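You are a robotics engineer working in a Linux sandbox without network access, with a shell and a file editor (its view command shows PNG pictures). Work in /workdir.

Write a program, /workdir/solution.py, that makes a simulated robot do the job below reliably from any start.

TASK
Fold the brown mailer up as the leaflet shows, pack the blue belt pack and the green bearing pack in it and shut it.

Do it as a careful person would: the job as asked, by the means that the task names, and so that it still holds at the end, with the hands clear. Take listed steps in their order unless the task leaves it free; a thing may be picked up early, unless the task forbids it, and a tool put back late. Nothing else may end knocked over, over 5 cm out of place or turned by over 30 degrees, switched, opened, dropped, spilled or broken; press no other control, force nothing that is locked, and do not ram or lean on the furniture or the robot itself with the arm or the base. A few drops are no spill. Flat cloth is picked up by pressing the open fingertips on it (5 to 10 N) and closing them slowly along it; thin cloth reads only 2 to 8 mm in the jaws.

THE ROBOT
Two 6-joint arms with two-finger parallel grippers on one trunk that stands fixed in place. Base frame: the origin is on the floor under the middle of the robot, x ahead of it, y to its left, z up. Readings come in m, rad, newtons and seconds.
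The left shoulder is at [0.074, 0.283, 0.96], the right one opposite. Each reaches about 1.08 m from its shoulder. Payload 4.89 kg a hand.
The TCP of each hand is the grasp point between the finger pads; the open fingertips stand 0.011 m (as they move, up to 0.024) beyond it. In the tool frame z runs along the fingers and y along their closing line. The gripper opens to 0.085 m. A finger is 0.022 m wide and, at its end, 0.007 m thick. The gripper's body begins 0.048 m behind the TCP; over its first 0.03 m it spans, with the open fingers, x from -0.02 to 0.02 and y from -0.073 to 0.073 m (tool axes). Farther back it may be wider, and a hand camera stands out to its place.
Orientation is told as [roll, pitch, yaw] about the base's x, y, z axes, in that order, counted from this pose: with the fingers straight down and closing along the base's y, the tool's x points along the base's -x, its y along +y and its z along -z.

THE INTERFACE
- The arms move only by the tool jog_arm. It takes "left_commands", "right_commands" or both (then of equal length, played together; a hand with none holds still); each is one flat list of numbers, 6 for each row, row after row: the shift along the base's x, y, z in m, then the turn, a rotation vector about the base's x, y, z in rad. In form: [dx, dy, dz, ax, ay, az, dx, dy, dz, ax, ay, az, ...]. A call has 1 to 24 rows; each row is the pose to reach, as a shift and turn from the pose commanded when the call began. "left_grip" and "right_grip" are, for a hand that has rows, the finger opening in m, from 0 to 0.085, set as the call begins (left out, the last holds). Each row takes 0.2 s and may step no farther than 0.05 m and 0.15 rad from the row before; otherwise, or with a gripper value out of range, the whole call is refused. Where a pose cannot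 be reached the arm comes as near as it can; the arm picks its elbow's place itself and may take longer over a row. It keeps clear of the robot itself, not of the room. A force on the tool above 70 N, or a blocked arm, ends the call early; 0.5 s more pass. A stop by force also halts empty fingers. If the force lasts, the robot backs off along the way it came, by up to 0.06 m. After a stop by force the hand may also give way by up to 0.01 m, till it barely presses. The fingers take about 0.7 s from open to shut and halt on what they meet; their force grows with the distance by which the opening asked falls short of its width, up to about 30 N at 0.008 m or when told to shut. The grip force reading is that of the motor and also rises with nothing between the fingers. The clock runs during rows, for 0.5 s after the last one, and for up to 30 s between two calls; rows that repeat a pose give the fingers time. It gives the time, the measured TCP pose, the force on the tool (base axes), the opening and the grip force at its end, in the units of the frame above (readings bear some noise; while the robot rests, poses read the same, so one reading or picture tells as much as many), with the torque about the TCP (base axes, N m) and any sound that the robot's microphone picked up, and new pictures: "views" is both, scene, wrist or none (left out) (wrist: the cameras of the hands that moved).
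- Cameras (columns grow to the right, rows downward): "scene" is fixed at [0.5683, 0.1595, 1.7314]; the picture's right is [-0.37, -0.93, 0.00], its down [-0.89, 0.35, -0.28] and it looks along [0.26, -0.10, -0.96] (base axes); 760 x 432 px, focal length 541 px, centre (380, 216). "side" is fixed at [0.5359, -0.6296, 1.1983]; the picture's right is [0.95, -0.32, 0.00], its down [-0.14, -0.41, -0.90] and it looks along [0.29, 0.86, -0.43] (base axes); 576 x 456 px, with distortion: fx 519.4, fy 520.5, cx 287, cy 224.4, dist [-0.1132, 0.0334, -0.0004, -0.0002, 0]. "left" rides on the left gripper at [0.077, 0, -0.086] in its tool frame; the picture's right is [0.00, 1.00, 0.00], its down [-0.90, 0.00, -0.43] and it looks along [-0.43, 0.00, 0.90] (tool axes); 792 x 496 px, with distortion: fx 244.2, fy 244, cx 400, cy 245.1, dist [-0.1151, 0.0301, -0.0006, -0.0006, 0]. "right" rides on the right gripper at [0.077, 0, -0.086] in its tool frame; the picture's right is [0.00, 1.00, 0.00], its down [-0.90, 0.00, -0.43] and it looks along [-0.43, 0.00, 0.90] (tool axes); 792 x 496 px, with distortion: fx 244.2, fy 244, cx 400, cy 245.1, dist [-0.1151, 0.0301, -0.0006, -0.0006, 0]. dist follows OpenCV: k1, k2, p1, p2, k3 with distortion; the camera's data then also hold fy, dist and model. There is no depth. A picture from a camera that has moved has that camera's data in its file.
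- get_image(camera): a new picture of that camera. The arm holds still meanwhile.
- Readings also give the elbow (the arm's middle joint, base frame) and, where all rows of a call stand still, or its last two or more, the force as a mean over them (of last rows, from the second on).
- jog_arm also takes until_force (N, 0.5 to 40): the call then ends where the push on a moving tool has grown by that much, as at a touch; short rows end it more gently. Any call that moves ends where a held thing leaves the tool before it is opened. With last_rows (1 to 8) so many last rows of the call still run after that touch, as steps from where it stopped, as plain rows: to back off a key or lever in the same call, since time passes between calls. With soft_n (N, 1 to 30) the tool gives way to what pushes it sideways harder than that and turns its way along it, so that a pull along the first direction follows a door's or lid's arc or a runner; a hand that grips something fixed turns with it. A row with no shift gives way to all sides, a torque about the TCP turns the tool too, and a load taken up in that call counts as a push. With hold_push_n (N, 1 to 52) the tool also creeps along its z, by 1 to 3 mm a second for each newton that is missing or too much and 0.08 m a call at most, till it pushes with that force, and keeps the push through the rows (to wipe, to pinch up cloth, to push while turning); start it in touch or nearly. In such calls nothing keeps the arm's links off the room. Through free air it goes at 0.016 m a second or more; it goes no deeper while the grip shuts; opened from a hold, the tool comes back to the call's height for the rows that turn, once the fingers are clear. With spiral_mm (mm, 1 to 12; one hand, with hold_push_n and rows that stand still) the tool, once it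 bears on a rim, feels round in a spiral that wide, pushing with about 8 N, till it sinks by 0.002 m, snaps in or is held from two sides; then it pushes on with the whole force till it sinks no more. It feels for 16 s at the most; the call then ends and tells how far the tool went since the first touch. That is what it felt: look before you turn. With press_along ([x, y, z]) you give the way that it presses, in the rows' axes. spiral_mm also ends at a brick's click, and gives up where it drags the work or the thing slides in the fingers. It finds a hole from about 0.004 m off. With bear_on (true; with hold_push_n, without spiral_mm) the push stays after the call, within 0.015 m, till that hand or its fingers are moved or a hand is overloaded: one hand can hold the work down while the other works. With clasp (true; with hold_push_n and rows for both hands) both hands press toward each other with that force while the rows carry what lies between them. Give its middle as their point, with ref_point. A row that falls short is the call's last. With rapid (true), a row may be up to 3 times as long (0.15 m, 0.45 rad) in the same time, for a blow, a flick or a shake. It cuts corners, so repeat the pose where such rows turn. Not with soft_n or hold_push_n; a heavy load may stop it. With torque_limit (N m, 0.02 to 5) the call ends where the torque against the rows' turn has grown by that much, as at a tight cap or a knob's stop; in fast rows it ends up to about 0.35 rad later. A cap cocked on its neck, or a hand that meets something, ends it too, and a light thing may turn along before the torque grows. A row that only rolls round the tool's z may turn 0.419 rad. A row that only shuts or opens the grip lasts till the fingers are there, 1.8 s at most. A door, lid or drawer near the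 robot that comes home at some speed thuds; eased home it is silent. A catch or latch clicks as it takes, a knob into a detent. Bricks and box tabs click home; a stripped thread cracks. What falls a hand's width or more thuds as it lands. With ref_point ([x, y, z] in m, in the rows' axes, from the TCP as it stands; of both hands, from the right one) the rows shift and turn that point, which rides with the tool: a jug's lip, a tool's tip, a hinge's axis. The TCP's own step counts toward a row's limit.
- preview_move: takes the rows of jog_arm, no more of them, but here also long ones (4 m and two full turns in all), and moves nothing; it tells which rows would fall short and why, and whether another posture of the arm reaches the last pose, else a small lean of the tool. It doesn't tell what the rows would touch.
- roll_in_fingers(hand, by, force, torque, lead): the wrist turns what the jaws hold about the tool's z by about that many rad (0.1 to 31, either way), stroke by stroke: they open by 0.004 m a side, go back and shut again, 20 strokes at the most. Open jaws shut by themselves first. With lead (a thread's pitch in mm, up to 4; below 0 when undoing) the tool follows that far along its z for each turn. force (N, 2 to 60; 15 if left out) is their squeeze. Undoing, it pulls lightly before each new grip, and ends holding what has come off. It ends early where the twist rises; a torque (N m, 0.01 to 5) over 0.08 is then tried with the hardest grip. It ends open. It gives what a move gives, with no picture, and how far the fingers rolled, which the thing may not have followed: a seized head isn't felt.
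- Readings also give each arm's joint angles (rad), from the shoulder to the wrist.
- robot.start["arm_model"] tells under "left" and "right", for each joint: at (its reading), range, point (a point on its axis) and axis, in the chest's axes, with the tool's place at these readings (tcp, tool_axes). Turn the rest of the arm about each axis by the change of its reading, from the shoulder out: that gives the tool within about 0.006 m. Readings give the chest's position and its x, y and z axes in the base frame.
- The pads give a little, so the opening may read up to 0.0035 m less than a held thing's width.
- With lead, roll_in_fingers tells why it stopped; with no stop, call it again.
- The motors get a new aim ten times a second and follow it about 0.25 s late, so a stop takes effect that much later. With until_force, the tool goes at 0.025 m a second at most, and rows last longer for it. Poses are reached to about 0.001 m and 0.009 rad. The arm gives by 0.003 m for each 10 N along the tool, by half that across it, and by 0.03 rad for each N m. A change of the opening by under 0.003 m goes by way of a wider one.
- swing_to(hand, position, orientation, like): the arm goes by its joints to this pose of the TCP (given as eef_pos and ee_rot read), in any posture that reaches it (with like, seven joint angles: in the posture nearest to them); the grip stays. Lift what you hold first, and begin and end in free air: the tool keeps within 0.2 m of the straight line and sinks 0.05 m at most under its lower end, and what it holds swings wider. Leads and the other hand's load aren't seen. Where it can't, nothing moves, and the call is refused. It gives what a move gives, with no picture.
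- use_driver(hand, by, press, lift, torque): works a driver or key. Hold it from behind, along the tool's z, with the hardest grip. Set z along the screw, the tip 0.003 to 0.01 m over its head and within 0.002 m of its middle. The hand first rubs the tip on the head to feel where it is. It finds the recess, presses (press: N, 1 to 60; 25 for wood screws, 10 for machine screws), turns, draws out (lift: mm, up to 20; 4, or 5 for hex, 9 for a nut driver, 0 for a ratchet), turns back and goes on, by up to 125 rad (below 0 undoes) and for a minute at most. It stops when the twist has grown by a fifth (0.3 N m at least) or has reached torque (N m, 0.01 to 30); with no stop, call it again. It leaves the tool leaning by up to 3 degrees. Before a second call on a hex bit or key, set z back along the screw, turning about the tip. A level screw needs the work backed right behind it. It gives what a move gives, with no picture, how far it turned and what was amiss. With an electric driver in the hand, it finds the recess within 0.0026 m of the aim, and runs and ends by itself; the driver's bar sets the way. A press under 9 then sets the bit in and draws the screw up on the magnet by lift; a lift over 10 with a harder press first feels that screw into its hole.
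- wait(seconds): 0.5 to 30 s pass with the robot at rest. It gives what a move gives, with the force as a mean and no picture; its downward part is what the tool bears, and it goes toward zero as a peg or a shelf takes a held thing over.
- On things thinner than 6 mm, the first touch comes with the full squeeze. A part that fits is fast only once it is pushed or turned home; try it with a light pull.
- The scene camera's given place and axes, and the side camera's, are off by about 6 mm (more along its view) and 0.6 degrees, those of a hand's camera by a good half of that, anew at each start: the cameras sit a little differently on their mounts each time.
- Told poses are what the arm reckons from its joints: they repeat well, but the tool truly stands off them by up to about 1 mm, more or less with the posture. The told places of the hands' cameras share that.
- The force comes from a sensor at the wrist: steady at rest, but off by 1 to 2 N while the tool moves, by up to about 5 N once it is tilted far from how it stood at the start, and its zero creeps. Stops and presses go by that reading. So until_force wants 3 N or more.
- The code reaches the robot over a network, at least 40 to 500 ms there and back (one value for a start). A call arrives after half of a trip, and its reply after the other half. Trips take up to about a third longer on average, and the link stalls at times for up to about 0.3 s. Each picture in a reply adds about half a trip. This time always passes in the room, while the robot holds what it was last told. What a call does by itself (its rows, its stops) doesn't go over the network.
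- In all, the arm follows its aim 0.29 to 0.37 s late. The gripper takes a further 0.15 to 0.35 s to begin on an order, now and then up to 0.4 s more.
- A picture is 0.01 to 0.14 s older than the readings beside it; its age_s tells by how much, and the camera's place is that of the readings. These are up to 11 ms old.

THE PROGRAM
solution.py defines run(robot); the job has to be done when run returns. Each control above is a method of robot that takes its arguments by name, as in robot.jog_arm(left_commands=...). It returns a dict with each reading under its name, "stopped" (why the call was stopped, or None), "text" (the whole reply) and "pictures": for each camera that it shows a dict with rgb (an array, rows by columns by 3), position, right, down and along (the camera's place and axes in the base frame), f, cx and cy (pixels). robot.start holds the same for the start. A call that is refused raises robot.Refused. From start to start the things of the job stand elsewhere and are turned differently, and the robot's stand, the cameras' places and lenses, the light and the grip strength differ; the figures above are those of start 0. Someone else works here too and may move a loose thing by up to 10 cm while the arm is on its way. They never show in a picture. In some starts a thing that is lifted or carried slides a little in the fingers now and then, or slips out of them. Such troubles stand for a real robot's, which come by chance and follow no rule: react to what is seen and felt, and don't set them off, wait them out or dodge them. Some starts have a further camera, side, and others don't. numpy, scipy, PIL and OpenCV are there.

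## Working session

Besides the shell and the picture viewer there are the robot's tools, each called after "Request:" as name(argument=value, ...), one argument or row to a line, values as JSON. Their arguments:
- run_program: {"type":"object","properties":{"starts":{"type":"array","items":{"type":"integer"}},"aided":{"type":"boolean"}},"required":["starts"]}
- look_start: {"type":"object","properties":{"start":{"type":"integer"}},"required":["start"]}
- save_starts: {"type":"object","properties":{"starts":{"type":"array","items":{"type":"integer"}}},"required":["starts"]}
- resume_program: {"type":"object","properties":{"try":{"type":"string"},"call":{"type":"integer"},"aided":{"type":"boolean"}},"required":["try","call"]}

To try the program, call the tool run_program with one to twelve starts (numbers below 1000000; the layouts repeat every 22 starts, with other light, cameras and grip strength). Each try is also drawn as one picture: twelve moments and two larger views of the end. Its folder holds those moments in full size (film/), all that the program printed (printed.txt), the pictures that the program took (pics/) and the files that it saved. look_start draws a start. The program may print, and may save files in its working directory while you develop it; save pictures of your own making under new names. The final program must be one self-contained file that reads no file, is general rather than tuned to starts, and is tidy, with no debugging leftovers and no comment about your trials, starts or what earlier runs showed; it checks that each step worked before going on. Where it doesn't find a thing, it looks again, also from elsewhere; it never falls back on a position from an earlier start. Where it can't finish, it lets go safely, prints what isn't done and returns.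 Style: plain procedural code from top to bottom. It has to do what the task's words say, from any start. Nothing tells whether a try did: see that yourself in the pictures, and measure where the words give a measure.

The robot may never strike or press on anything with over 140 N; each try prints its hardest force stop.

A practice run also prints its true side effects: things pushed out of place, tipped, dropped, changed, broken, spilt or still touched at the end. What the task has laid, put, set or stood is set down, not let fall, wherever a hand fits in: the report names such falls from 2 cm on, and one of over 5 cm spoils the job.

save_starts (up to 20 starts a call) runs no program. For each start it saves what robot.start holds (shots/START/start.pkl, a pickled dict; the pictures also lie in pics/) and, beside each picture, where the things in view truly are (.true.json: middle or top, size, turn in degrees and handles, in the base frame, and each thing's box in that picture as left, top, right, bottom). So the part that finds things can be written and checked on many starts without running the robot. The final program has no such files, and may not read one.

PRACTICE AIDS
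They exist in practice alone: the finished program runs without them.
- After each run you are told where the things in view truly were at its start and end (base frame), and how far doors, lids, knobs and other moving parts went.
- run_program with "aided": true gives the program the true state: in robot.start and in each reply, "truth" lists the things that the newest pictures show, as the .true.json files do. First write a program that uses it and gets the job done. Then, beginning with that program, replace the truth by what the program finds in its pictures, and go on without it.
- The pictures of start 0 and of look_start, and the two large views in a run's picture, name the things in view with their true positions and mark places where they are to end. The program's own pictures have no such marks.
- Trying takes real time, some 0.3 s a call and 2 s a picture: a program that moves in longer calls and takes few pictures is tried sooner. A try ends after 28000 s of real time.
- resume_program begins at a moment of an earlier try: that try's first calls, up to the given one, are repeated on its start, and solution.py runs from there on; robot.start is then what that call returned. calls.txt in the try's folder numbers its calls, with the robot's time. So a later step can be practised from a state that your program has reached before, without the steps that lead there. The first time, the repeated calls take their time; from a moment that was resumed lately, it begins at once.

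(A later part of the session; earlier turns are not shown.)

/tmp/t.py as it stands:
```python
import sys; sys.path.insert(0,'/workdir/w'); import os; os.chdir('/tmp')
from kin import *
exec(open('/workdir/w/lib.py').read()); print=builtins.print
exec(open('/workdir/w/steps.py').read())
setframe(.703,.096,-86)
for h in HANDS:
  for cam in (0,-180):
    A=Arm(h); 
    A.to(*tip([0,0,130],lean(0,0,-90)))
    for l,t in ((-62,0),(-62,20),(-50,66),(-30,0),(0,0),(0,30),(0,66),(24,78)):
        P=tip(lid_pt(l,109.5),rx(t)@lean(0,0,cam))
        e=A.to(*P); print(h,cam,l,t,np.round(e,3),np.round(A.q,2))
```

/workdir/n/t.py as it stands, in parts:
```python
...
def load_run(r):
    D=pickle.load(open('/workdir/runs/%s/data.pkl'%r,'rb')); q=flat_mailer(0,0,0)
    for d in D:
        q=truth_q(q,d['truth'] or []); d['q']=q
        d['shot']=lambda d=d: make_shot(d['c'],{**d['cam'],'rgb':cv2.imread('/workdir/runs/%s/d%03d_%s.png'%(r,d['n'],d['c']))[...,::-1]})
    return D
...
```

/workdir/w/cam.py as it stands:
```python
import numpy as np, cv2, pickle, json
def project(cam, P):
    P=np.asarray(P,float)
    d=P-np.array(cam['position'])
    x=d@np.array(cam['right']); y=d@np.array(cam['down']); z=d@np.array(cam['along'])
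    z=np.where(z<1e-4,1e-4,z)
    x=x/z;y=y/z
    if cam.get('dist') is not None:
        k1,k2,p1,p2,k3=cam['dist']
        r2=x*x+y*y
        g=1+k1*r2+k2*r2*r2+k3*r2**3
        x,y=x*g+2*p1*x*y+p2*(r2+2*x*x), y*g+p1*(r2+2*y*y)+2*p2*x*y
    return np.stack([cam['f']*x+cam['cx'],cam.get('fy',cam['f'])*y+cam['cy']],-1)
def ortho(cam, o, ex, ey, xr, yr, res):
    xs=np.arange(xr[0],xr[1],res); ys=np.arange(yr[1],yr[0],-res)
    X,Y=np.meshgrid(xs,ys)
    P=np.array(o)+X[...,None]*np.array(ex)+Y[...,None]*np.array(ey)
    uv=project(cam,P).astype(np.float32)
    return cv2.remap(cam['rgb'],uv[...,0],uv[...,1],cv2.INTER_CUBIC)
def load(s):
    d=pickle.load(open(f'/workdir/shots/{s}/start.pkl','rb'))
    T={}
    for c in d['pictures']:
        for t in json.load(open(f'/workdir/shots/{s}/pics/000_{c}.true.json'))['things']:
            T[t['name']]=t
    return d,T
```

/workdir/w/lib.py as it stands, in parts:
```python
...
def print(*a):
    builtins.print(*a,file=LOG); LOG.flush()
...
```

View /tmp/a.png

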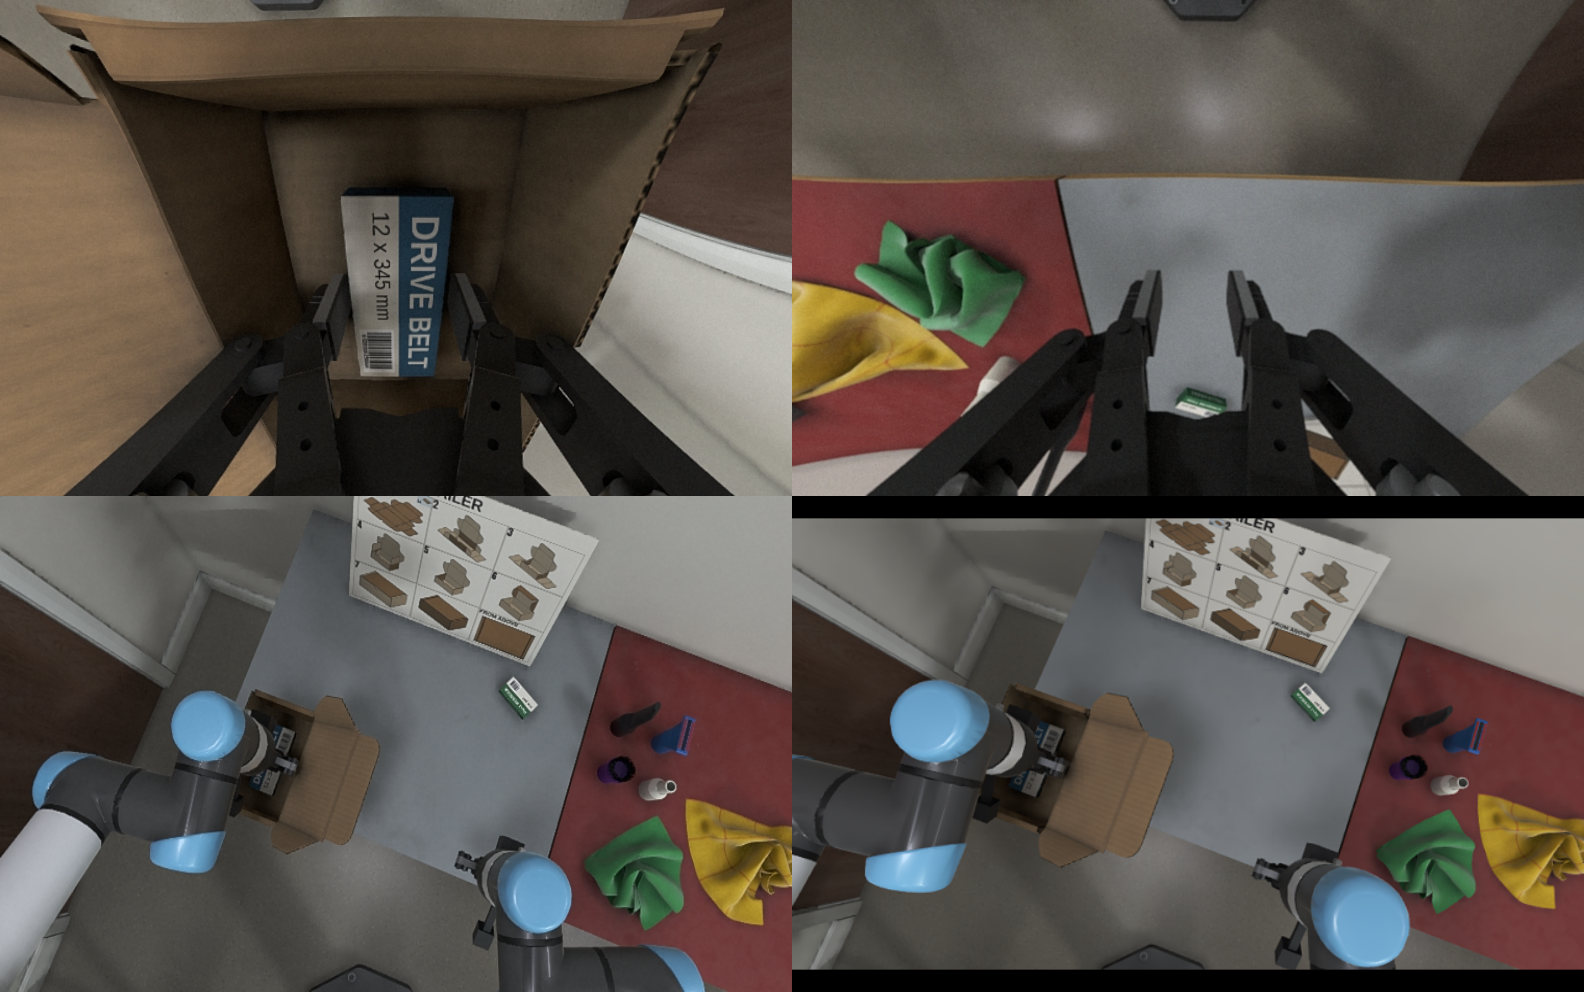

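View /tmp/b.png

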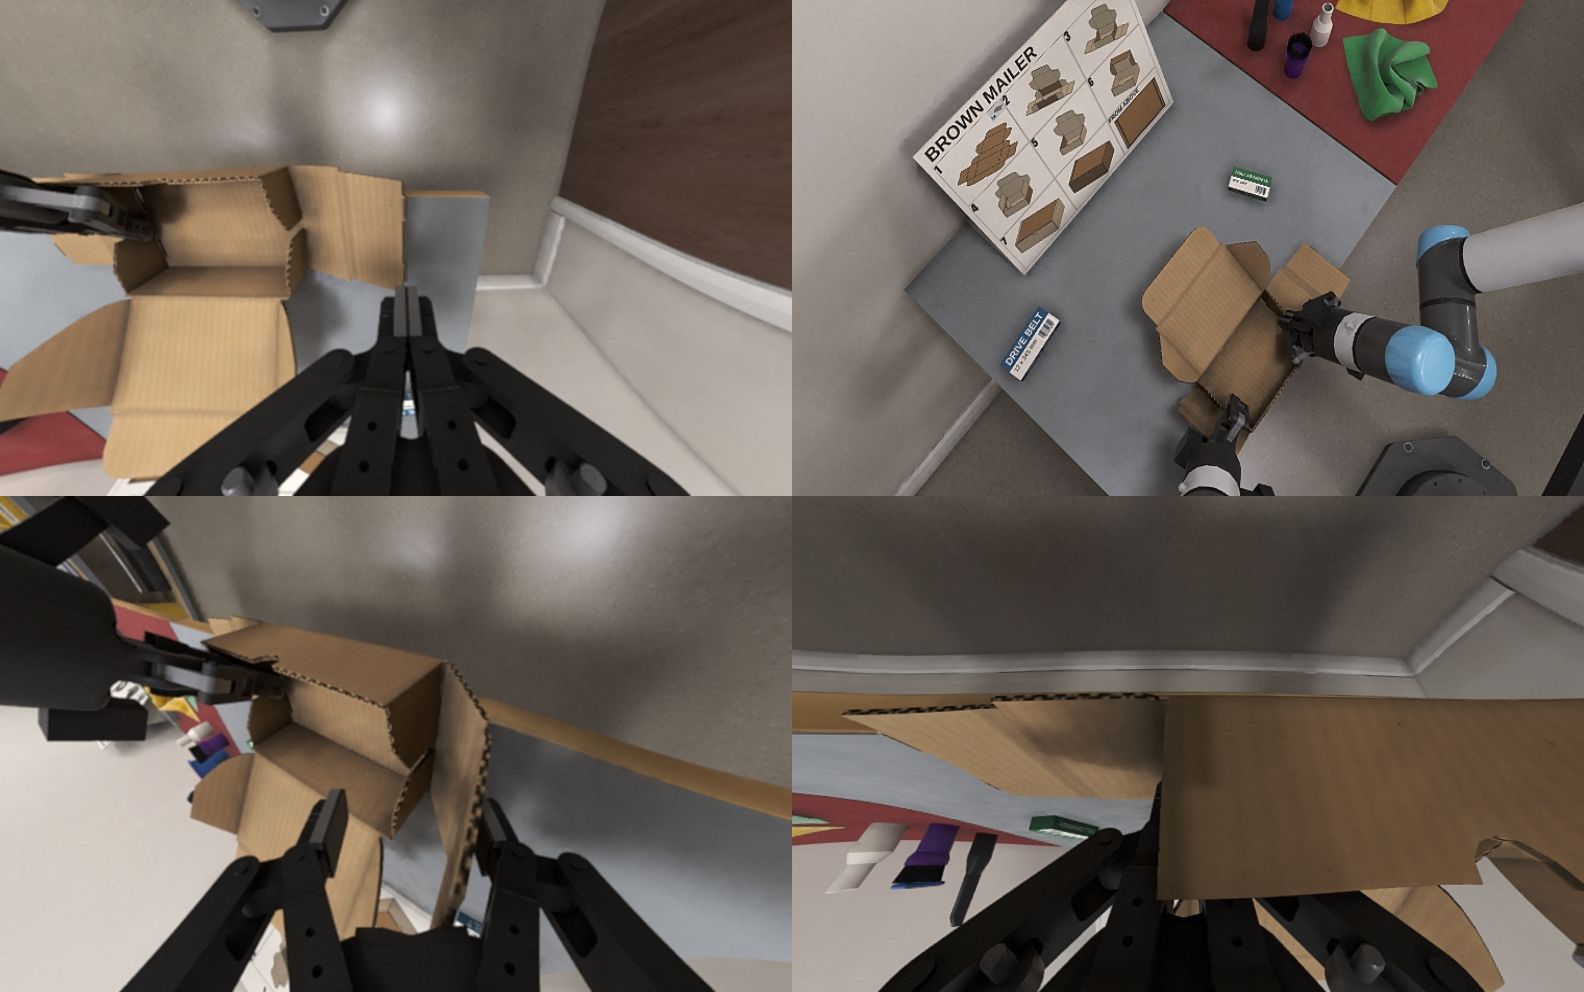

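```bash
cd /workdir && cat > /tmp/q.py <<'E'
exec(open('/workdir/n/t.py').read())
for r in sorted(glob.glob('runs/04[12]_*')):
    r=r.split('/')[1]; D=load_run(r)
    s=r+': '
    for d in D:
        if 66<d['n']<135 and d.get('fit'):
            T={t['name']:t for t in d['truth'] or []}
            f=lambda k:T.get('brown mailer '+k,{}).get('now',np.nan)
            s+=' #%d L %.0f/%.0f/%.0f(%.0f) R %.0f(%.0f) |'%(d['n'],f('left outer wall'),f('left wall top'),f('left inner wall'),d['fit']['left outer'],f('right outer wall'),d['fit']['right outer'])
    print(s)
E
python3 /tmp/q.py
```

```text
041_start0:  #68 L nan/1/1(40) R 0(0) | #79 L 36/1/1(37) R 0(0) | #90 L nan/1/1(33) R 1(0) | #122 L 90/94/87(87) R nan(0) | #126 L 90/94/87(86) R 37(38) |
041_start11:  #68 L nan/1/1(38) R 0(1) | #79 L 36/1/1(37) R 0(1) | #90 L nan/1/1(35) R 0(1) | #121 L 90/94/87(86) R nan(1) | #125 L 90/94/87(86) R 38(39) |
041_start3:  #68 L nan/1/1(38) R 0(0) | #79 L 36/1/1(37) R 0(0) | #90 L nan/1/1(35) R 0(1) | #121 L 90/94/87(88) R nan(1) | #125 L 90/94/87(87) R 37(39) |
041_start8:  #68 L nan/1/1(39) R 0(0) | #79 L 37/1/1(38) R 0(0) | #90 L 37/1/1(36) R 0(0) |
042_start1:  #70 L nan/1/1(38) R 0(1) | #81 L 35/1/1(36) R 0(1) | #90 L nan/1/1(26) R 0(1) | #93 L nan/1/1(27) R 0(1) |
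042_start15:  #70 L nan/1/1(39) R 0(1) | #81 L 36/1/1(38) R 0(1) | #90 L nan/1/1(36) R 0(1) | #93 L nan/1/1(37) R 0(1) | #118 L 90/91/90(87) R nan(1) | #122 L 90/91/90(88) R 37(38) |
042_start16:  #70 L nan/1/1(38) R 0(0) | #81 L 33/1/1(35) R 0(0) | #90 L nan/1/1(31) R 0(0) | #93 L nan/1/1(31) R 0(0) | #116 L 90/83/98(88) R nan(0) | #120 L 90/83/98(89) R 37(38) |
042_start18:  #70 L nan/1/1(37) R 0(1) | #81 L 36/1/1(36) R 0(0) | #90 L nan/1/1(34) R 0(1) | #93 L nan/1/1(35) R 0(1) | #116 L 90/90/91(88) R nan(1) | #120 L 90/90/91(90) R 37(38) |
042_start19:  #73 L 0/0/0(0) R 0(0) | #77 L nan/nan/0(-0) R 0(0) | #81 L nan/1/1(39) R 0(0) | #92 L 36/1/1(37) R 0(0) | #101 L nan/1/1(35) R 0(0) | #104 L nan/1/1(36) R 0(1) | #127 L 90/92/89(89) R nan(1) | #131 L 90/92/89(89) R 37(38) |
042_start2:  #70 L nan/1/1(38) R 0(1) | #81 L 36/1/1(37) R 0(1) | #90 L nan/1/1(36) R 0(1) | #93 L nan/1/1(36) R 0(1) | #117 L 90/90/91(87) R nan(1) | #121 L 90/90/90(87) R 36(36) |
042_start21:  #70 L nan/1/1(39) R 0(0) | #81 L 37/1/1(38) R 0(0) | #90 L nan/1/1(36) R 0(0) | #93 L nan/1/1(36) R 0(1) | #116 L 90/86/95(86) R nan(1) | #120 L 90/86/95(86) R 37(37) |
042_start4:  #70 L nan/1/1(39) R 0(0) | #81 L 35/1/1(36) R 0(0) | #90 L nan/1/1(35) R 0(0) | #93 L nan/1/1(35) R 0(0) | #116 L 90/94/87(89) R nan(1) | #120 L 90/94/87(88) R 37(37) |
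042_start5:  #70 L nan/1/1(38) R 0(0) | #81 L 35/1/1(36) R 0(1) | #90 L nan/1/1(36) R 0(1) | #93 L nan/1/1(36) R 0(1) | #116 L 90/88/92(87) R nan(1) | #120 L 90/89/92(87) R 37(38) |
042_start6:  #70 L nan/1/1(39) R 0(0) | #81 L 37/1/1(38) R 0(0) | #90 L nan/1/1(35) R 0(0) | #93 L nan/1/1(35) R 0(0) | #117 L 90/94/87(86) R nan(1) | #121 L 90/94/87(85) R 37(39) |
042_start7:  #70 L nan/1/1(38) R 0(1) | #81 L 36/1/1(37) R 0(1) | #90 L nan/1/1(35) R 0(1) | #93 L nan/1/1(36) R 0(1) | #116 L 90/94/87(88) R nan(1) | #120 L 90/94/87(91) R 36(37) |
042_start8:  #70 L nan/1/1(39) R 0(0) | #81 L 36/1/1(38) R 0(0) | #90 L nan/1/1(34) R 0(0) | #93 L nan/1/1(35) R 0(0) | #117 L 90/94/87(90) R nan(0) | #121 L 90/94/87(90) R 37(37) |
```

```bash
cd /workdir && ./lg 042_start21 'pack_both' 110; ./lg 042_start16 'pack_both' 30
```

```text
/workdir/runs/042_start21
== pack_both call 149 edge 58.8 -1.0
   GRIP ['left', -180, 0, 0, 0, 45, 0, np.float64(76.22607083471985), True]
#150 298s pick_up L(-294.0 276.8 124.1) F(0 1 -1) w85.2 
   PACK blue 1 0.33 (-294 277) 76 true (-295 279 8) 77
#152 300s pick_up L(-294.1 276.9 40.2) F(-1 0 -1) w67.2 
   PACK blue 1 0.23 (-294 277) 76 true (-295 279 8) 77
#154 302s pick_up L(-293.9 276.9 8.1) F(-0 0 -0) w67.2 
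#155 304s pick_up L(-294.0 276.9 3.7) F(-0 1 -0) w44.4 
#156 309s carry L(-111.8 0.3 76.2) F(-0 1 -2) w0.0 stopped in row 21 (left hand): the held thing left the tool
#157 311s carry L(-113.2 -0.2 80.6) F(-0 1 -1) w52.8 
#158 315s carry L(-201.1 -0.7 139.3) F(0 1 -1) w52.8 
   LOOK #160 stow ok=1 a=0.72 (670 156 -91.6) off(-0.0 1.8 1.0 t0) lt=85(90) lw=49(53) rw=52
   PACK blue 2 0.37 (-198 4) -1 true (-199 4 8) 1
   GRIP ['left', -180, 0, 0, 0, 45, 0, np.float64(-1.4259261738382065), True]
#163 320s pick_up L(-199.2 3.5 124.7) F(0 0 -0) w84.8 
   PACK blue 1 0.33 (-200 2) -1 true (-199 4 8) 1
#165 322s pick_up L(-201.1 1.3 40.5) F(-0 1 -0) w66.8 
   PACK blue 1 0.31 (-198 2) -1 true (-199 4 8) 1
#167 324s pick_up L(-199.1 1.4 8.2) F(0 0 -0) w66.8 
#168 326s pick_up L(-199.1 1.5 3.8) F(0 0 -1) w44.0 
#169 330s carry L(-1.2 -0.6 78.6) F(-0 1 -1) w44.0 
#170 331s carry L(-1.4 -0.4 18.5) F(-0 1 -1) w44.0 
#171 332s carry L(-1.6 -0.4 6.8) F(-1 1 0) w44.0 TOUCH
#172 334s carry L(-1.6 -0.4 8.3) F(-1 1 -0) w52.8 
#173 338s carry L(-201.4 -1.2 138.5) F(0 1 -1) w52.8 
   LOOK #175 stow ok=1 a=0.70 (669 156 -91.5) off(-0.0 3.0 0.9 t0) lt=84(90) lw=49(52) rw=52
   PACK blue 2 0.40 (-4 1) -1 true (-2 1 11) 1
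#178 343s push_blue_back L(-4.9 -40.5 29.9) F(-0 1 -1) w0.0 
#179 344s push_blue_back L(-5.1 -40.2 9.3) F(0 1 -0) w0.0 
#180 346s push_blue_back L(-5.2 -7.4 9.5) F(0 0 -1) w0.0 
#181 348s push_blue_back L(-201.7 -0.8 135.1) F(0 1 -0) w0.0 
   LOOK #183 stow ok=1 a=0.70 (669 156 -91.5) off(-0.0 3.0 0.9 t0) lt=84(90) lw=49 rw=52
   PACK blue 2 0.39 (-2 27) -1 true (-2 26 11) 1
   GRIP ['right', -90, 25, 0, 0, 75, 0, np.float64(46.54659763834786), False]
#186 353s pick_up R(222.0 271.5 111.5) F(-0 -1 0) w85.2 
   PACK green 1 0.34 (190 309) 47 true (189 309 8) 47
#188 355s pick_up R(200.1 298.2 40.5) F(0 -1 0) w85.2 
   PACK green 1 0.31 (190 309) 47 true (189 309 8) 47
#190 358s pick_up R(190.6 307.7 11.4) F(-0 -1 0) w85.2 
#191 360s pick_up R(189.4 308.8 8.1) F(-0 -1 1) w74.8 
#192 362s carry R(224.0 25.0 18.3) F(-0 -1 1) w74.8 
#193 364s carry R(224.3 25.1 20.1) F(-0 -1 0) w74.8 
#194 365s carry R(224.3 25.2 8.5) F(-0 -1 1) w74.8 TOUCH
#195 367s carry R(225.2 24.4 11.1) F(-0 -1 1) w82.8 
#196 370s carry R(200.0 -0.3 147.2) F(-0 -1 -0) w82.8 
   LOOK #198 stow ok=1 a=0.68 (668 156 -91.3) off(-0.1 3.5 0.7 t0) lt=84(90) lw=49(52) rw=52
   PACK green 2 0.47 (224 25) 46 true (223 26 8) 46
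   GRIP ['right', -90, 0, 0, 0, 75, 0, np.float64(46.31780917624167), True]
#201 374s pick_up R(224.4 24.4 116.4) F(-0 0 1) w82.8 
   PACK green 1 0.30 (224 25) 46 true (223 26 8) 46
#203 376s pick_up R(224.2 24.8 37.6) F(-1 0 1) w82.8 
   PACK green 1 0.26 (213 15) 43 true (223 26 8) 46
#205 378s pick_up R(212.8 14.8 15.1) F(-1 -1 2) w82.8 TOUCH
#206 380s pick_up R(224.9 25.0 116.8) F(-0 -0 0) w85.2 
#207 383s pick_up R(200.1 0.2 147.9) F(-1 0 0) w85.2 
   GRIP ['right', -90, 0, 0, 0, 75, 0, np.float64(43.31780917624167), True]
#208 385s pick_up R(213.0 14.3 116.4) F(0 0 0) w85.2 
   PACK green 1 0.36 (224 25) 46 true (224 26 8) 46
#210 387s pick_up R(225.1 25.1 38.7) F(-1 -1 1) w85.2 
   PACK green 1 0.26 (213 15) 43 true (224 26 8) 46
#212 390s pick_up R(213.3 15.8 14.9) F(-0 -1 3) w85.6 TOUCH
#213 391s pick_up R(213.3 15.6 116.5) F(-0 0 -0) w85.2 
#214 394s pick_up R(201.2 1.4 147.8) F(-0 -0 -0) w85.2 
   GRIP ['right', -90, 0, 0, 0, 75, 0, np.float64(43.31780917624167), True]
#215 396s pick_up R(214.0 16.2 116.7) F(-0 -0 0) w85.2 
   PACK green 1 0.35 (224 25) 46 true (224 26 8) 46
#217 398s pick_up R(225.4 25.9 39.3) F(-1 -0 0) w85.2 
   PACK green 1 0.26 (213 15) 43 true (224 26 8) 46
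#219 401s pick_up R(213.8 16.8 14.6) F(-1 -0 1) w85.2 TOUCH
#220 402s pick_up R(214.6 16.5 117.0) F(-1 0 0) w85.2 
#221 405s pick_up R(201.3 2.7 148.3) F(-1 -0 -0) w85.2 
   GRIP ['right', -90, 0, 0, 0, 75, 0, np.float64(43.31780917624167), True]
#222 407s pick_up R(214.5 16.3 116.8) F(-1 0 -0) w85.2 
   PACK green 1 0.35 (224 25) 46 true (224 26 8) 46
#224 409s pick_up R(225.7 27.1 38.7) F(-1 0 0) w85.2 
   PACK green 1 0.26 (215 17) 43 true (224 26 8) 46
#226 412s pick_up R(216.2 19.4 14.1) F(-1 -0 0) w85.2 TOUCH
#227 413s pick_up R(214.1 17.8 116.8) F(-0 -0 0) w85.2 
#228 416s pick_up R(202.1 3.4 148.4) F(-1 -0 0) w85.2 
   GRIP ['right', -90, 0, 0, 0, 75, 0, np.float64(43.31780917624167), True]
#229 418s pick_up R(216.5 19.4 116.5) F(-0 0 0) w85.2 
   PACK green 1 0.34 (224 25) 46 true (224 27 8) 46
#231 420s pick_up R(226.6 27.8 39.0) F(-0 -1 1) w85.2 
   PACK green 1 0.27 (215 17) 43 true (224 27 8) 46
#233 423s pick_up R(217.0 20.3 13.6) F(-1 -1 1) w85.2 TOUCH
#234 425s pick_up R(214.7 16.4 116.8) F(-1 -0 0) w85.2 
#235 427s pick_up R(200.0 0.0 147.6) F(-0 0 0) w85.2 
   GRIP ['right', -90, 0, 0, 0, 75, 0, np.float64(43.31780917624167), True]
#236 429s pick_up R(214.5 16.0 117.1) F(-0 0 0) w85.2 
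   PACK green 1 0.35 (224 25) 46 true (224 27 8) 46
#238 431s pick_up R(224.7 24.3 38.9) F(-1 0 1) w85.2 
   PACK green 1 0.25 (211 14) 40 true (224 27 8) 46
#240 434s pick_up R(210.6 14.8 15.1) F(-1 -1 3) w85.6 TOUCH
#241 436s pick_up R(215.5 17.6 116.8) F(-1 -0 -0) w85.2 
#242 438s pick_up R(200.8 0.9 147.4) F(-1 0 0) w85.2 
   GRIP ['right', -90, 0, 0, 0, 75, 0, np.float64(40.31780917624167), True]
#243 441s pick_up R(211.6 15.0 117.0) F(-0 0 -0) w85.2 
   PACK green 1 0.38 (224 25) 46 true (224 27 8) 46
#245 442s pick_up R(225.3 25.3 39.1) F(-1 0 -0) w85.2 
   PACK green 1 0.25 (213 15) 43 true (224 27 8) 46
#247 445s pick_up R(214.1 16.3 15.1) F(-1 -1 2) w85.2 TOUCH
#248 447s pick_up R(211.8 15.8 117.2) F(-1 -0 -0) w85.2 
#249 449s pick_up R(201.3 1.4 148.0) F(-0 0 1) w85.2 
   GRIP ['right', -90, 0, 0, 0, 75, 0, np.float64(43.31780917624167), True]
#250 452s pick_up R(214.1 15.9 117.0) F(0 -1 0) w85.2 
   PACK green 1 0.35 (224 25) 46 true (224 27 8) 46
#252 454s pick_up R(226.3 25.8 38.9) F(-1 -0 0) w85.2 
   PACK green 1 0.26 (213 15) 43 true (224 27 8) 46
#254 456s pick_up R(214.7 16.8 14.8) F(-1 -0 1) w85.2 TOUCH
#255 458s pick_up R(214.8 16.5 117.0) F(-1 -0 -0) w85.2 
Not done, the mailer is not packed and shut: the green pack could not be laid in the box.
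/workdir/runs/042_start16
== pack_both call 151 edge 67.9 1.6
   GRIP ['left', 0, 0, 13, 41.0, 45, 0, np.float64(-7.445962807283308), False]
#152 298s pick_up L(-267.9 278.5 126.9) F(-1 0 -0) w85.1 
   PACK blue 1 0.31 (-303 312) -4 true (-304 314 8) -5
#154 300s pick_up L(-262.2 301.3 45.0) F(-1 1 -0) w67.1 
   PACK blue 1 0.31 (-303 312) -4 true (-304 314 8) -5
#156 302s pick_up L(-261.7 308.0 13.7) F(-1 1 0) w67.1 
#157 304s pick_up L(-262.1 311.8 15.7) F(0 -2 4) w0.0 stopped in row 1 (left hand): the held thing left the tool
#158 306s pick_up L(-262.3 311.9 15.1) F(-0 0 15) w0.0 
#159 309s pick_up L(-268.6 278.9 117.9) F(-1 1 -0) w67.7 
#160 313s pick_up L(-200.2 0.3 145.8) F(-0 1 -0) w85.1 
   GRIP ['left', 0, 0, 13, 41.0, 45, 0, np.float64(-4.445962807283308), False]
#161 317s pick_up L(-264.5 282.0 123.5) F(-1 1 -0) w85.1 
   PACK blue 1 0.31 (-303 332) -4 true (-304 334 8) -4
#163 319s pick_up L(-262.5 320.2 42.2) F(-1 1 -0) w67.1 
   PACK blue 1 0.34 (-303 332) -4 true (-304 334 8) -4
#165 320s pick_up L(-262.6 322.0 29.9) F(-1 0 -0) w67.1 left hand out of reach, approached as far as the arm can: row 2 (row 2: joint 3 at its end (1 is at the shoulder); short by 0.02 m and 0.0 rad)
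GIVE UP GiveUp('a pose was out of reach')
off(1.4 0.6 -0.4 t0) front=85 back=88 lid=-55 lw=46 rt=88 ri=91 rw=48
#169 322s let_go L(-262.8 320.5 38.0) F(-0 1 -0) w85.1 
#170 328s let_go L(-264.1 289.2 156.8) F(-1 0 -0) w85.1 
#171 330s let_go R(220.4 -37.7 140.6) F(0 -1 -0) w54.4 
#172 335s let_go R(219.8 -58.0 260.6) F(0 -0 -1) w54.4 
END cpu 13
Not done, the mailer is not packed and shut: a pose was out of reach.
```

```bash
cd /workdir && ./lg 042_start2 'crease_lid' 70; ./lg 042_start6 '== shut' 30; for s in 4 5 7 8 18 19; do ./lg 042_start$s 'crease_lid' 100 'LOOK|shut_lid|hold_box' | cut -c1-150; done
```

```text
/workdir/runs/042_start2
== crease_lid call 201 edge 62.3 28.6
#202 376s hold_box R(98.2 -42.1 66.0) F(-0 -0 0) w0.0 
#203 378s bear/hold_box R(98.5 -41.8 58.0) F(0 -1 1) w0.0 TOUCH
#204 380s pres/hold_box R(98.5 -41.7 57.6) F(1 -6 18) w0.0 
#205 384s take_lid L(0.2 179.2 128.6) F(-0 -0 0) w60.1 
#206 386s take_lid L(-0.2 27.5 176.4) F(0 1 -0) w60.1 
#207 388s take_lid L(-0.1 55.6 158.5) F(1 1 2) w24.1 
#208 390s take_lid L(-0.2 55.2 158.1) F(-1 0 1) w3.3 
#209 392s ease/crease_wings R(98.3 -42.4 64.2) F(-0 -0 -0) w0.0 
#210 395s crease_wings R(150.2 -40.2 135.4) F(-2 2 -0) w0.0 
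#211 397s crease_wings R(144.5 44.8 123.4) F(-1 1 -1) w0.0 
#212 400s crease_wings R(49.6 35.6 124.0) F(-0 -0 0) w0.0 
#213 402s crease_wings R(48.2 48.3 122.7) F(-1 -4 -2) w0.0 
#214 404s crease_wings R(55.9 -22.4 123.2) F(-2 1 -1) w0.0 
#215 406s crease_wings R(-145.3 44.8 123.2) F(-2 1 0) w0.0 
#216 410s crease_wings R(-50.4 35.9 124.0) F(-3 -0 -1) w0.0 
#217 412s crease_wings R(-48.5 46.9 122.7) F(-2 -0 -1) w0.0 TOUCH
#218 413s crease_wings R(-56.1 -22.5 123.7) F(-2 2 -1) w0.0 
#219 417s crease_wings R(199.7 -0.3 134.9) F(-1 0 0) w0.0 
#220 421s hold_box R(98.5 -29.9 66.0) F(0 -0 0) w0.0 
#221 423s bear/hold_box R(98.8 -29.2 58.0) F(1 0 1) w0.0 TOUCH
#222 425s pres/hold_box R(98.6 -29.5 57.6) F(0 -6 19) w0.0 
#223 426s crease_flap L(-0.2 56.4 158.2) F(-0 1 -0) w11.9 
#224 427s crease_flap L(-0.0 57.1 174.1) F(-0 1 -0) w11.9 
#225 429s crease_flap L(-0.0 56.6 174.1) F(-0 1 0) w2.6 
#226 432s crease_flap L(-0.1 152.1 116.5) F(-1 5 6) w3.3 
#227 435s crease_flap L(-0.1 23.2 166.3) F(0 3 1) w2.6 
#228 436s crease_flap L(-0.5 61.3 171.4) F(-1 0 1) w2.6 
#229 438s crease_flap L(-0.5 59.4 172.4) F(-0 1 1) w39.9 
#230 443s crease_flap L(-200.2 0.0 138.0) F(0 1 0) w39.9 
#231 444s ease/free_box R(98.4 -30.1 63.4) F(0 -0 0) w0.0 
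#232 448s free_box R(199.9 -0.2 135.8) F(-1 0 0) w0.0 
   LOOK #234 crease_lid ok=1 a=0.84 (675 218 -60.9) off(-1.0 0.1 -0.3 t0)
== shut call 234 edge 64.5 29.1
#235 452s hold_box R(98.1 -14.4 66.4) F(-0 -0 0) w0.0 
#236 454s bear/hold_box R(98.3 -14.3 58.0) F(0 0 1) w0.0 TOUCH
#237 456s pres/hold_box R(98.3 -14.1 57.6) F(0 -5 20) w0.0 
#238 460s shut_lid L(-19.6 41.0 154.3) F(-0 1 0) w85.1   >#239 off(-1.3 0.1 0.1 t0) front=85 back=88 flap=60 lt=88 lw=91 rw=89
#240 463s shut_lid L(-19.4 -51.9 112.1) F(0 1 2) w78.5   >#241 off(-1.2 0.3 -0.1 t0) front=85 lid=55 flap=60 lt=88 lw=91 rw=89
#242 465s shut_lid L(-20.0 -51.3 109.3) F(-0 2 1) w70.9   >#243 off(-1.2 0.3 -0.1 t0) front=85 lid=58 flap=60 lt=88 lw=91 rw=89
#244 467s shut_lid L(-19.7 -6.0 81.1) F(1 -2 2) w71.3   >#245 off(-1.2 0.4 -0.1 t0) front=85 back=88 lid=59 flap=112 lt=88 lw=91 rw=89
#246 471s shut_lid L(-19.6 -36.3 66.3) F(0 3 3) w70.9   >#247 off(-2.6 -4.9 2.9 t0) front=85 lid=81 flap=96 lt=88 lw=91 rw=89
#248 473s shut_lid L(-19.6 -33.7 57.4) F(-2 5 10) w71.6   >#249 off(-2.6 -4.9 2.9 t0) front=85 lid=91 flap=88 lt=88 lw=91 rw=89
#250 474s shut_lid L(-19.9 -36.2 76.6) F(-0 0 0) w69.6 stopped in row 3 (left hand): the held thing left the tool  >#251 off(-2.6 -4.9 2.9 t0) front=85 lid=91 flap=88 lt=88 lw=91 rw=89
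#252 479s shut_lid L(-199.6 -1.0 142.3) F(-0 1 -0) w69.6   >#253 off(-2.4 -4.6 3.0 t0) front=85 back=91 lid=91 flap=88 lt=88 rw=89
#254 481s ease/free_box R(98.6 -14.8 64.1) F(0 0 -0) w0.0 
#255 484s free_box R(199.6 0.3 134.6) F(-0 -0 0) w0.0 
   LOOK #257 is_shut ok=1 a=0.89 (671 217 -58.1) off(-1.8 -0.0 -0.1 t0)
GIVE UP GiveUp("the lid's left wing is outside")
off(-1.8 -0.0 -0.1 t0) lt=88 li=92 lw=91 rw=89
#261 487s let_go L(-198.0 13.8 149.2) F(0 1 -1) w85.1 
#262 493s let_go L(-209.3 -2.6 269.2) F(0 1 -1) w85.1 
#263 495s let_go R(200.7 -5.0 136.4) F(-1 -0 0) w20.1 
#264 500s let_go R(190.1 -21.7 256.9) F(0 0 -0) w20.1 
END cpu 22
Not done, the mailer is not packed and shut: the lid's left wing is outside.
/workdir/runs/042_start6
== shut call 240 edge 57.5 11.2
#241 544s hold_box R(98.1 -14.9 66.9) F(-0 1 0) w0.0 
#242 546s bear/hold_box R(98.9 -14.7 58.4) F(1 1 2) w0.0 TOUCH
#243 548s pres/hold_box R(98.6 -14.6 58.1) F(0 -4 17) w0.0 
#244 553s shut_lid L(-19.6 40.6 153.3) F(1 -0 0) w84.8   >#245 off(-0.2 1.2 -0.2 t0) front=85 back=88 flap=61 lw=92 rw=91
#246 557s shut_lid L(-19.6 -52.2 112.1) F(0 1 1) w79.2   >#247 off(-0.3 1.2 -0.1 t0) front=85 lid=56 flap=61 lw=92 rw=91
#248 559s shut_lid L(-19.6 -52.5 108.8) F(1 2 1) w70.3   >#249 off(-0.3 1.2 -0.1 t0) front=85 lid=59 flap=61 lw=92 rw=91
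#250 563s shut_lid L(-19.6 -6.5 80.7) F(2 -3 3) w70.3   >#251 off(-0.3 1.2 -0.1 t0) front=85 lid=60 flap=108 lw=92 rw=91
#252 567s shut_lid L(-19.2 -37.3 65.5) F(1 2 2) w70.3   >#253 off(-0.9 -0.4 1.0 t0) front=85 lid=83 flap=95 lw=92 rw=91
#254 570s shut_lid L(-19.4 -35.5 56.7) F(0 3 11) w71.6   >#255 off(-1.0 -0.8 1.2 t0) front=85 lid=91 flap=88 lw=92 rw=91
#256 575s shut_lid L(-199.8 -0.6 143.9) F(1 0 0) w69.9   >#257 off(-1.0 -0.8 1.2 t0) front=85 back=91 lid=91 flap=88 rw=91
#258 577s ease/free_box R(98.9 -15.4 64.7) F(0 1 -0) w0.0 
#259 581s free_box R(200.0 0.2 135.9) F(0 0 -0) w0.0 
   LOOK #261 is_shut ok=1 a=0.89 (664 116 -77.9) off(0.4 0.8 0.0 t0)
END cpu 20
The mailer is folded, packed and shut.
/workdir/runs/042_start4
#190 378s hold_box R(98.2 -42.1 66.1) F(0 1 0) w0.0 
#191 379s bear/hold_box R(98.3 -42.2 58.0) F(1 1 0) w0.0 TOUCH
#192 381s pres/hold_box R(97.5 -42.2 57.6) F(3 -4 19) w0.0 
#208 424s hold_box R(98.3 -30.4 66.8) F(0 2 0) w0.0 
#209 425s bear/hold_box R(98.2 -29.8 57.7) F(1 1 0) w0.0 TOUCH
#210 427s pres/hold_box R(97.4 -29.7 57.3) F(2 -2 18) w0.0 
   LOOK #222 crease_lid ok=1 a=0.95 (677 70 -90.7) off(-1.0 1.1 0.0 t0)
#223 457s hold_box R(97.6 -14.7 66.0) F(1 1 -0) w0.0 
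#224 458s bear/hold_box R(97.7 -15.0 58.2) F(1 1 0) w0.0 TOUCH
#225 461s pres/hold_box R(96.7 -15.0 57.6) F(2 -4 19) w0.0 
#226 465s shut_lid L(-19.5 42.2 153.1) F(0 0 0) w84.7   >#227 off(-1.0 1.3 0.2 t0) front=85 back=88 flap=61 lw=91 rw=90
#228 468s shut_lid L(-19.5 -51.0 111.5) F(0 0 1) w78.8   >#229 off(-1.3 1.2 0.2 t0) front=85 lid=55 flap=61 lw=91 rw=90
#230 470s shut_lid L(-19.5 -51.0 108.1) F(0 1 0) w69.9   >#231 off(-1.4 1.3 0.4 t0) front=85 lid=56 flap=61 lw=91 rw=90
#232 473s shut_lid L(-19.6 -5.8 80.1) F(1 -3 1) w70.5   >#233 off(-1.2 1.5 0.3 t0) front=85 back=89 lid=58 flap=113 lw=91 rw=90
#234 477s shut_lid L(-19.8 -36.1 65.9) F(1 3 2) w70.5   >#235 off(-1.9 -0.0 1.2 t0) front=85 lid=82 flap=95 lw=91 rw=90
#236 479s shut_lid L(-19.6 -34.6 56.0) F(-1 2 10) w71.6   >#237 off(-1.9 0.4 1.0 t0) front=85 lid=91 flap=88 lw=91 rw=90
#238 484s shut_lid L(-200.2 0.8 143.6) F(1 -0 -1) w69.9   >#239 off(-1.9 0.3 1.2 t0) front=85 back=91 lid=91 flap=88 rw=90
   LOOK #243 is_shut ok=1 a=0.97 (676 71 -89.7) off(-0.8 1.4 0.2 t0)
The mailer is folded, packed and shut.
/workdir/runs/042_start5
#189 382s hold_box R(98.6 -42.1 65.7) F(-1 0 0) w0.0 
#190 384s bear/hold_box R(98.8 -42.3 58.9) F(-0 0 1) w0.0 TOUCH
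#191 386s pres/hold_box R(97.8 -41.9 58.2) F(0 -4 19) w0.0 
#207 429s hold_box R(98.5 -30.3 65.8) F(-1 0 0) w0.0 
#208 430s bear/hold_box R(98.5 -30.1 58.4) F(1 1 1) w0.0 TOUCH
#209 433s pres/hold_box R(97.7 -30.2 57.9) F(-0 -2 18) w0.0 
   LOOK #221 crease_lid ok=1 a=0.85 (679 144 -90.6) off(1.3 0.6 0.0 t0)
#222 463s hold_box R(98.2 -14.3 66.2) F(-1 1 0) w0.0 
#223 464s bear/hold_box R(98.2 -14.2 59.2) F(0 1 2) w0.0 TOUCH
#224 466s pres/hold_box R(97.6 -14.1 58.7) F(1 -4 18) w0.0 
#225 471s shut_lid L(-20.0 41.0 153.3) F(0 -0 0) w84.8   >#226 off(0.9 0.9 -0.0 t0) front=84 back=88 flap=61 lt=87 lw=90 rt=89 ri=90 rw=90
#227 474s shut_lid L(-20.0 -51.3 112.4) F(-0 1 1) w79.2   >#228 off(1.1 0.9 -0.2 t0) front=84 lid=55 flap=61 lt=87 lw=90 rt=89 ri=90 rw=90
#229 476s shut_lid L(-20.3 -52.0 109.0) F(-0 1 1) w70.4   >#230 off(1.1 0.9 -0.2 t0) front=84 lid=56 flap=61 lt=87 lw=90 rt=89 ri=90 rw=90
#231 479s shut_lid L(-20.4 -6.3 81.2) F(0 -3 2) w70.8   >#232 off(1.1 0.9 -0.2 t0) front=84 lid=57 flap=113 lt=87 li=93 lw=90 rt=89 ri=90 rw=90
#233 483s shut_lid L(-20.7 -35.8 66.6) F(-1 2 4) w70.8   >#234 off(-0.7 -4.8 3.4 t0) front=84 lid=80 flap=96 lt=86 lw=90 rt=89 ri=90 rw=90
#235 485s shut_lid L(-20.6 -34.4 56.6) F(-1 1 11) w71.6   >#236 off(-0.7 -4.8 3.4 t0) front=84 lid=91 flap=88 lt=86 lw=90 rt=89 ri=90 rw=90
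#237 486s shut_lid L(-20.9 -37.0 77.5) F(-0 -0 0) w70.0 stopped in row 3 (left hand): the held thing left the tool  >#238 off(-0.7 -4.8 3.4 t0) front=
#239 491s shut_lid L(-199.8 0.1 142.7) F(0 -0 0) w70.0   >#240 off(-0.5 -4.8 3.3 t0) front=84 back=91 lid=91 flap=88 lt=86 rt=89 ri=90 rw=90
   LOOK #244 is_shut ok=1 a=0.81 (674 144 -87.3) off(-0.8 0.3 0.1 t0)
The mailer is folded, packed and shut.
/workdir/runs/042_start7
#188 349s hold_box R(97.8 -42.1 65.6) F(-1 -1 -1) w0.0 
#189 350s bear/hold_box R(97.6 -41.8 58.5) F(-0 -1 1) w0.0 TOUCH
#190 352s pres/hold_box R(97.5 -41.7 58.2) F(0 -5 18) w0.0 
#206 393s hold_box R(97.8 -30.0 66.5) F(-0 0 -0) w0.0 
#207 394s bear/hold_box R(98.3 -29.8 58.2) F(0 0 0) w0.0 TOUCH
#208 396s pres/hold_box R(97.6 -29.9 57.8) F(1 -5 18) w0.0 
   LOOK #220 crease_lid ok=1 a=0.95 (683 120 -90.8) off(-0.2 -1.3 -0.2 t0)
#221 424s hold_box R(98.4 -15.2 66.5) F(-1 -1 -0) w0.0 
#222 425s bear/hold_box R(98.1 -14.7 58.1) F(0 -1 0) w0.0 TOUCH
#223 427s pres/hold_box R(97.8 -14.6 57.7) F(0 -4 18) w0.0 
#224 432s shut_lid L(-20.1 41.3 154.4) F(1 0 -0) w85.0   >#225 off(-0.2 -1.3 -0.3 t0) front=85 back=87 flap=60 lw=88 rw=91
#226 434s shut_lid L(-20.5 -50.8 112.1) F(-1 0 1) w78.4   >#227 off(-0.3 -1.2 -0.3 t0) front=85 lid=55 flap=60 lw=88 rw=91
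#228 436s shut_lid L(-20.4 -51.0 109.1) F(1 1 0) w71.0   >#229 off(-0.3 -1.2 -0.3 t0) front=85 lid=57 flap=60 lw=88 rw=91
#230 439s shut_lid L(-19.9 -5.5 81.2) F(2 -3 2) w71.4   >#231 off(-0.2 -1.3 -0.3 t0) front=85 back=88 lid=57 flap=115 lw=88 rw=91
#232 442s shut_lid L(-20.6 -35.5 66.6) F(1 2 3) w71.0   >#233 off(-0.4 -2.2 0.3 t0) front=85 lid=82 flap=95 lw=89 rw=91
#234 445s shut_lid L(-20.6 -32.9 57.7) F(-0 3 10) w72.2   >#235 off(-0.4 -2.2 0.3 t0) front=85 lid=91 flap=88 lw=89 rw=91
#236 449s shut_lid L(-200.4 1.2 144.9) F(1 -0 0) w71.0   >#237 off(-0.6 -2.1 0.3 t0) front=85 back=91 lid=91 flap=88 rw=91
   LOOK #241 is_shut ok=1 a=0.95 (682 120 -90.0) off(-0.6 -0.5 -0.5 t0)
The mailer is folded, packed and shut.
/workdir/runs/042_start8
#202 385s hold_box R(98.5 -43.0 66.2) F(-0 -0 -1) w0.0 
#203 387s bear/hold_box R(98.7 -42.8 57.8) F(-0 -1 2) w0.0 TOUCH
#204 389s pres/hold_box R(98.0 -42.6 57.3) F(0 -6 18) w0.0 
#220 431s hold_box R(98.1 -29.4 66.7) F(-1 -0 -1) w0.0 
#221 432s bear/hold_box R(98.1 -29.6 57.8) F(0 -1 -0) w0.0 TOUCH
#222 434s pres/hold_box R(97.3 -29.6 57.2) F(2 -6 19) w0.0 
   LOOK #234 crease_lid ok=1 a=0.95 (674 165 -89.3) off(-0.6 1.0 -0.3 t0)
#235 464s hold_box R(98.5 -15.2 66.3) F(-1 -0 -1) w0.0 
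#236 466s bear/hold_box R(97.9 -14.9 58.1) F(1 -1 1) w0.0 TOUCH
#237 468s pres/hold_box R(97.4 -14.9 57.7) F(1 -5 16) w0.0 
#238 472s shut_lid L(-19.3 40.9 152.4) F(1 -1 1) w85.3   >#239 off(-0.5 1.0 -0.2 t0) front=85 back=89 flap=62 lw=90 rw=90
#240 475s shut_lid L(-19.5 -51.9 110.2) F(1 1 2) w78.5   >#241 off(-0.5 0.9 -0.2 t0) front=85 lid=55 flap=62 lw=90 rw=90
#242 477s shut_lid L(-19.7 -51.4 107.7) F(0 1 2) w70.7   >#243 off(-0.5 0.9 -0.2 t0) front=85 lid=56 flap=62 lw=90 rw=90
#244 480s shut_lid L(-19.6 -6.4 78.9) F(2 -3 3) w71.2   >#245 off(-0.5 1.3 -0.3 t0) front=85 back=90 lid=59 flap=113 lw=90 rw=90
#246 484s shut_lid L(-19.3 -36.2 64.4) F(0 2 3) w70.7   >#247 off(-1.0 0.4 0.2 t0) front=85 lid=84 flap=94 lw=90 rw=90
#248 485s shut_lid L(-19.2 -34.1 56.5) F(0 3 13) w72.0   >#249 off(-1.0 0.4 0.2 t0) front=85 lid=91 flap=88 lw=90 rw=90
#250 490s shut_lid L(-199.7 0.3 143.3) F(1 0 0) w70.5   >#251 off(-1.0 0.3 0.3 t0) front=85 back=91 lid=91 flap=88 rw=90
   LOOK #255 is_shut ok=1 a=0.96 (674 165 -88.8) off(-1.0 0.9 -0.3 t0)
The mailer is folded, packed and shut.
/workdir/runs/042_start18
#203 415s hold_box R(97.6 -41.9 65.9) F(-2 -0 -0) w0.0 
#204 416s bear/hold_box R(98.2 -41.1 59.2) F(-1 -0 0) w0.0 TOUCH
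#205 418s pres/hold_box R(97.7 -41.2 58.8) F(-1 -5 18) w0.0 
#221 462s hold_box R(99.0 -30.1 66.9) F(-1 0 0) w0.0 
#222 464s bear/hold_box R(98.7 -29.7 59.0) F(-0 1 1) w0.0 TOUCH
#223 466s pres/hold_box R(98.0 -29.8 58.7) F(-1 -3 17) w0.0 
   LOOK #235 crease_lid ok=1 a=0.88 (737 176 -87.3) off(2.2 -1.7 -0.9 t0)
#236 496s hold_box R(98.5 -15.0 66.7) F(-2 -0 -0) w0.0 
#237 498s bear/hold_box R(98.2 -14.8 59.3) F(-1 0 1) w0.0 TOUCH
#238 500s pres/hold_box R(97.5 -14.8 58.9) F(-0 -4 18) w0.0 
#239 504s shut_lid L(-20.9 41.7 153.4) F(0 -1 0) w85.0   >#240 off(2.5 -1.3 -0.6 t0) front=85 back=87 flap=61 lt=88 lw=89 rw=92
#241 508s shut_lid L(-21.3 -51.0 111.6) F(-1 -0 1) w78.4   >#242 off(2.4 -1.4 -0.4 t0) front=85 lid=56 flap=60 lt=88 lw=89 rw=92
#243 510s shut_lid L(-21.2 -51.1 108.7) F(-0 1 1) w71.0   >#244 off(2.4 -1.4 -0.4 t0) front=85 lid=57 flap=60 lt=88 lw=89 rw=92
#245 513s shut_lid L(-20.5 -6.3 80.7) F(1 -4 2) w71.4   >#246 off(2.4 -1.0 -0.7 t0) front=85 lid=57 flap=114 lt=88 li=92 lw=89 rw=92
#247 517s shut_lid L(-21.6 -35.7 66.5) F(0 2 4) w71.8   >#248 off(1.1 -5.3 1.9 t0) front=85 lid=81 flap=96 lt=88 lw=89 rw=92
#249 519s shut_lid L(-21.3 -34.8 57.0) F(-0 2 9) w72.5   >#250 off(1.1 -5.3 1.9 t0) front=85 lid=91 flap=88 lt=88 lw=89 rw=92
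#251 524s shut_lid L(-201.4 0.2 144.7) F(-0 -0 0) w71.0   >#252 off(1.1 -5.2 1.9 t0) front=85 back=91 lid=91 flap=88 lt=88 rw=92
   LOOK #256 is_shut ok=1 a=0.89 (731 176 -84.9) off(2.2 -0.3 -0.5 t0)
The mailer is folded, packed and shut.
/workdir/runs/042_start19
#213 434s hold_box R(97.5 -41.8 66.5) F(-0 0 -0) w0.0 
#214 436s bear/hold_box R(97.8 -41.6 57.8) F(0 0 0) w0.0 TOUCH
#215 438s pres/hold_box R(97.5 -41.5 57.3) F(-0 -5 18) w0.0 
#231 482s hold_box R(98.8 -29.5 66.7) F(0 -0 -0) w0.0 
#232 484s bear/hold_box R(99.0 -28.8 57.1) F(0 1 0) w0.0 TOUCH
#233 486s pres/hold_box R(98.6 -28.9 56.7) F(2 -1 18) w0.0 
   LOOK #245 crease_lid ok=1 a=0.98 (676 94 -90.2) off(-1.1 0.2 0.2 t0)
#246 516s hold_box R(98.0 -14.7 66.9) F(-0 0 -0) w0.0 
#247 518s bear/hold_box R(97.9 -14.9 57.7) F(-0 -0 1) w0.0 TOUCH
#248 520s pres/hold_box R(97.6 -14.8 57.3) F(1 -3 17) w0.0 
#249 524s shut_lid L(-19.9 40.7 151.9) F(0 0 -1) w85.3   >#250 off(-1.1 0.7 0.4 t0) front=85 back=88 flap=62 lt=90 lw=90 rw=92
#251 528s shut_lid L(-19.4 -51.0 110.4) F(0 1 1) w78.4   >#252 off(-1.2 1.0 0.4 t0) front=85 lid=56 flap=62 lt=90 lw=90 rw=92
#253 531s shut_lid L(-19.4 -51.1 107.3) F(0 2 -0) w70.7   >#254 off(-1.2 1.0 0.4 t0) front=85 lid=57 flap=62 lt=90 lw=90 rw=92
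#255 534s shut_lid L(-19.9 -6.1 78.7) F(0 -2 1) w71.3   >#256 off(-1.1 0.9 0.3 t0) front=85 back=89 lid=60 flap=113 lt=90 lw=90 rw=92
#257 538s shut_lid L(-20.2 -35.1 65.5) F(0 3 2) w70.7   >#258 off(-2.1 -2.1 2.2 t0) front=85 lid=83 flap=95 lt=89 lw=90 rw=92
#259 540s shut_lid L(-20.1 -33.0 56.3) F(-0 4 11) w71.9   >#260 off(-2.1 -2.1 2.2 t0) front=85 lid=91 flap=88 lt=89 lw=90 rw=92
#261 545s shut_lid L(-200.0 0.6 142.3) F(0 0 -1) w70.1   >#262 off(-2.1 -2.2 2.3 t0) front=85 back=91 lid=91 flap=88 lt=89 rw=92
   LOOK #266 is_shut ok=1 a=0.93 (673 95 -88.1) off(-0.9 0.9 0.2 t0)
The mailer is folded, packed and shut.
```

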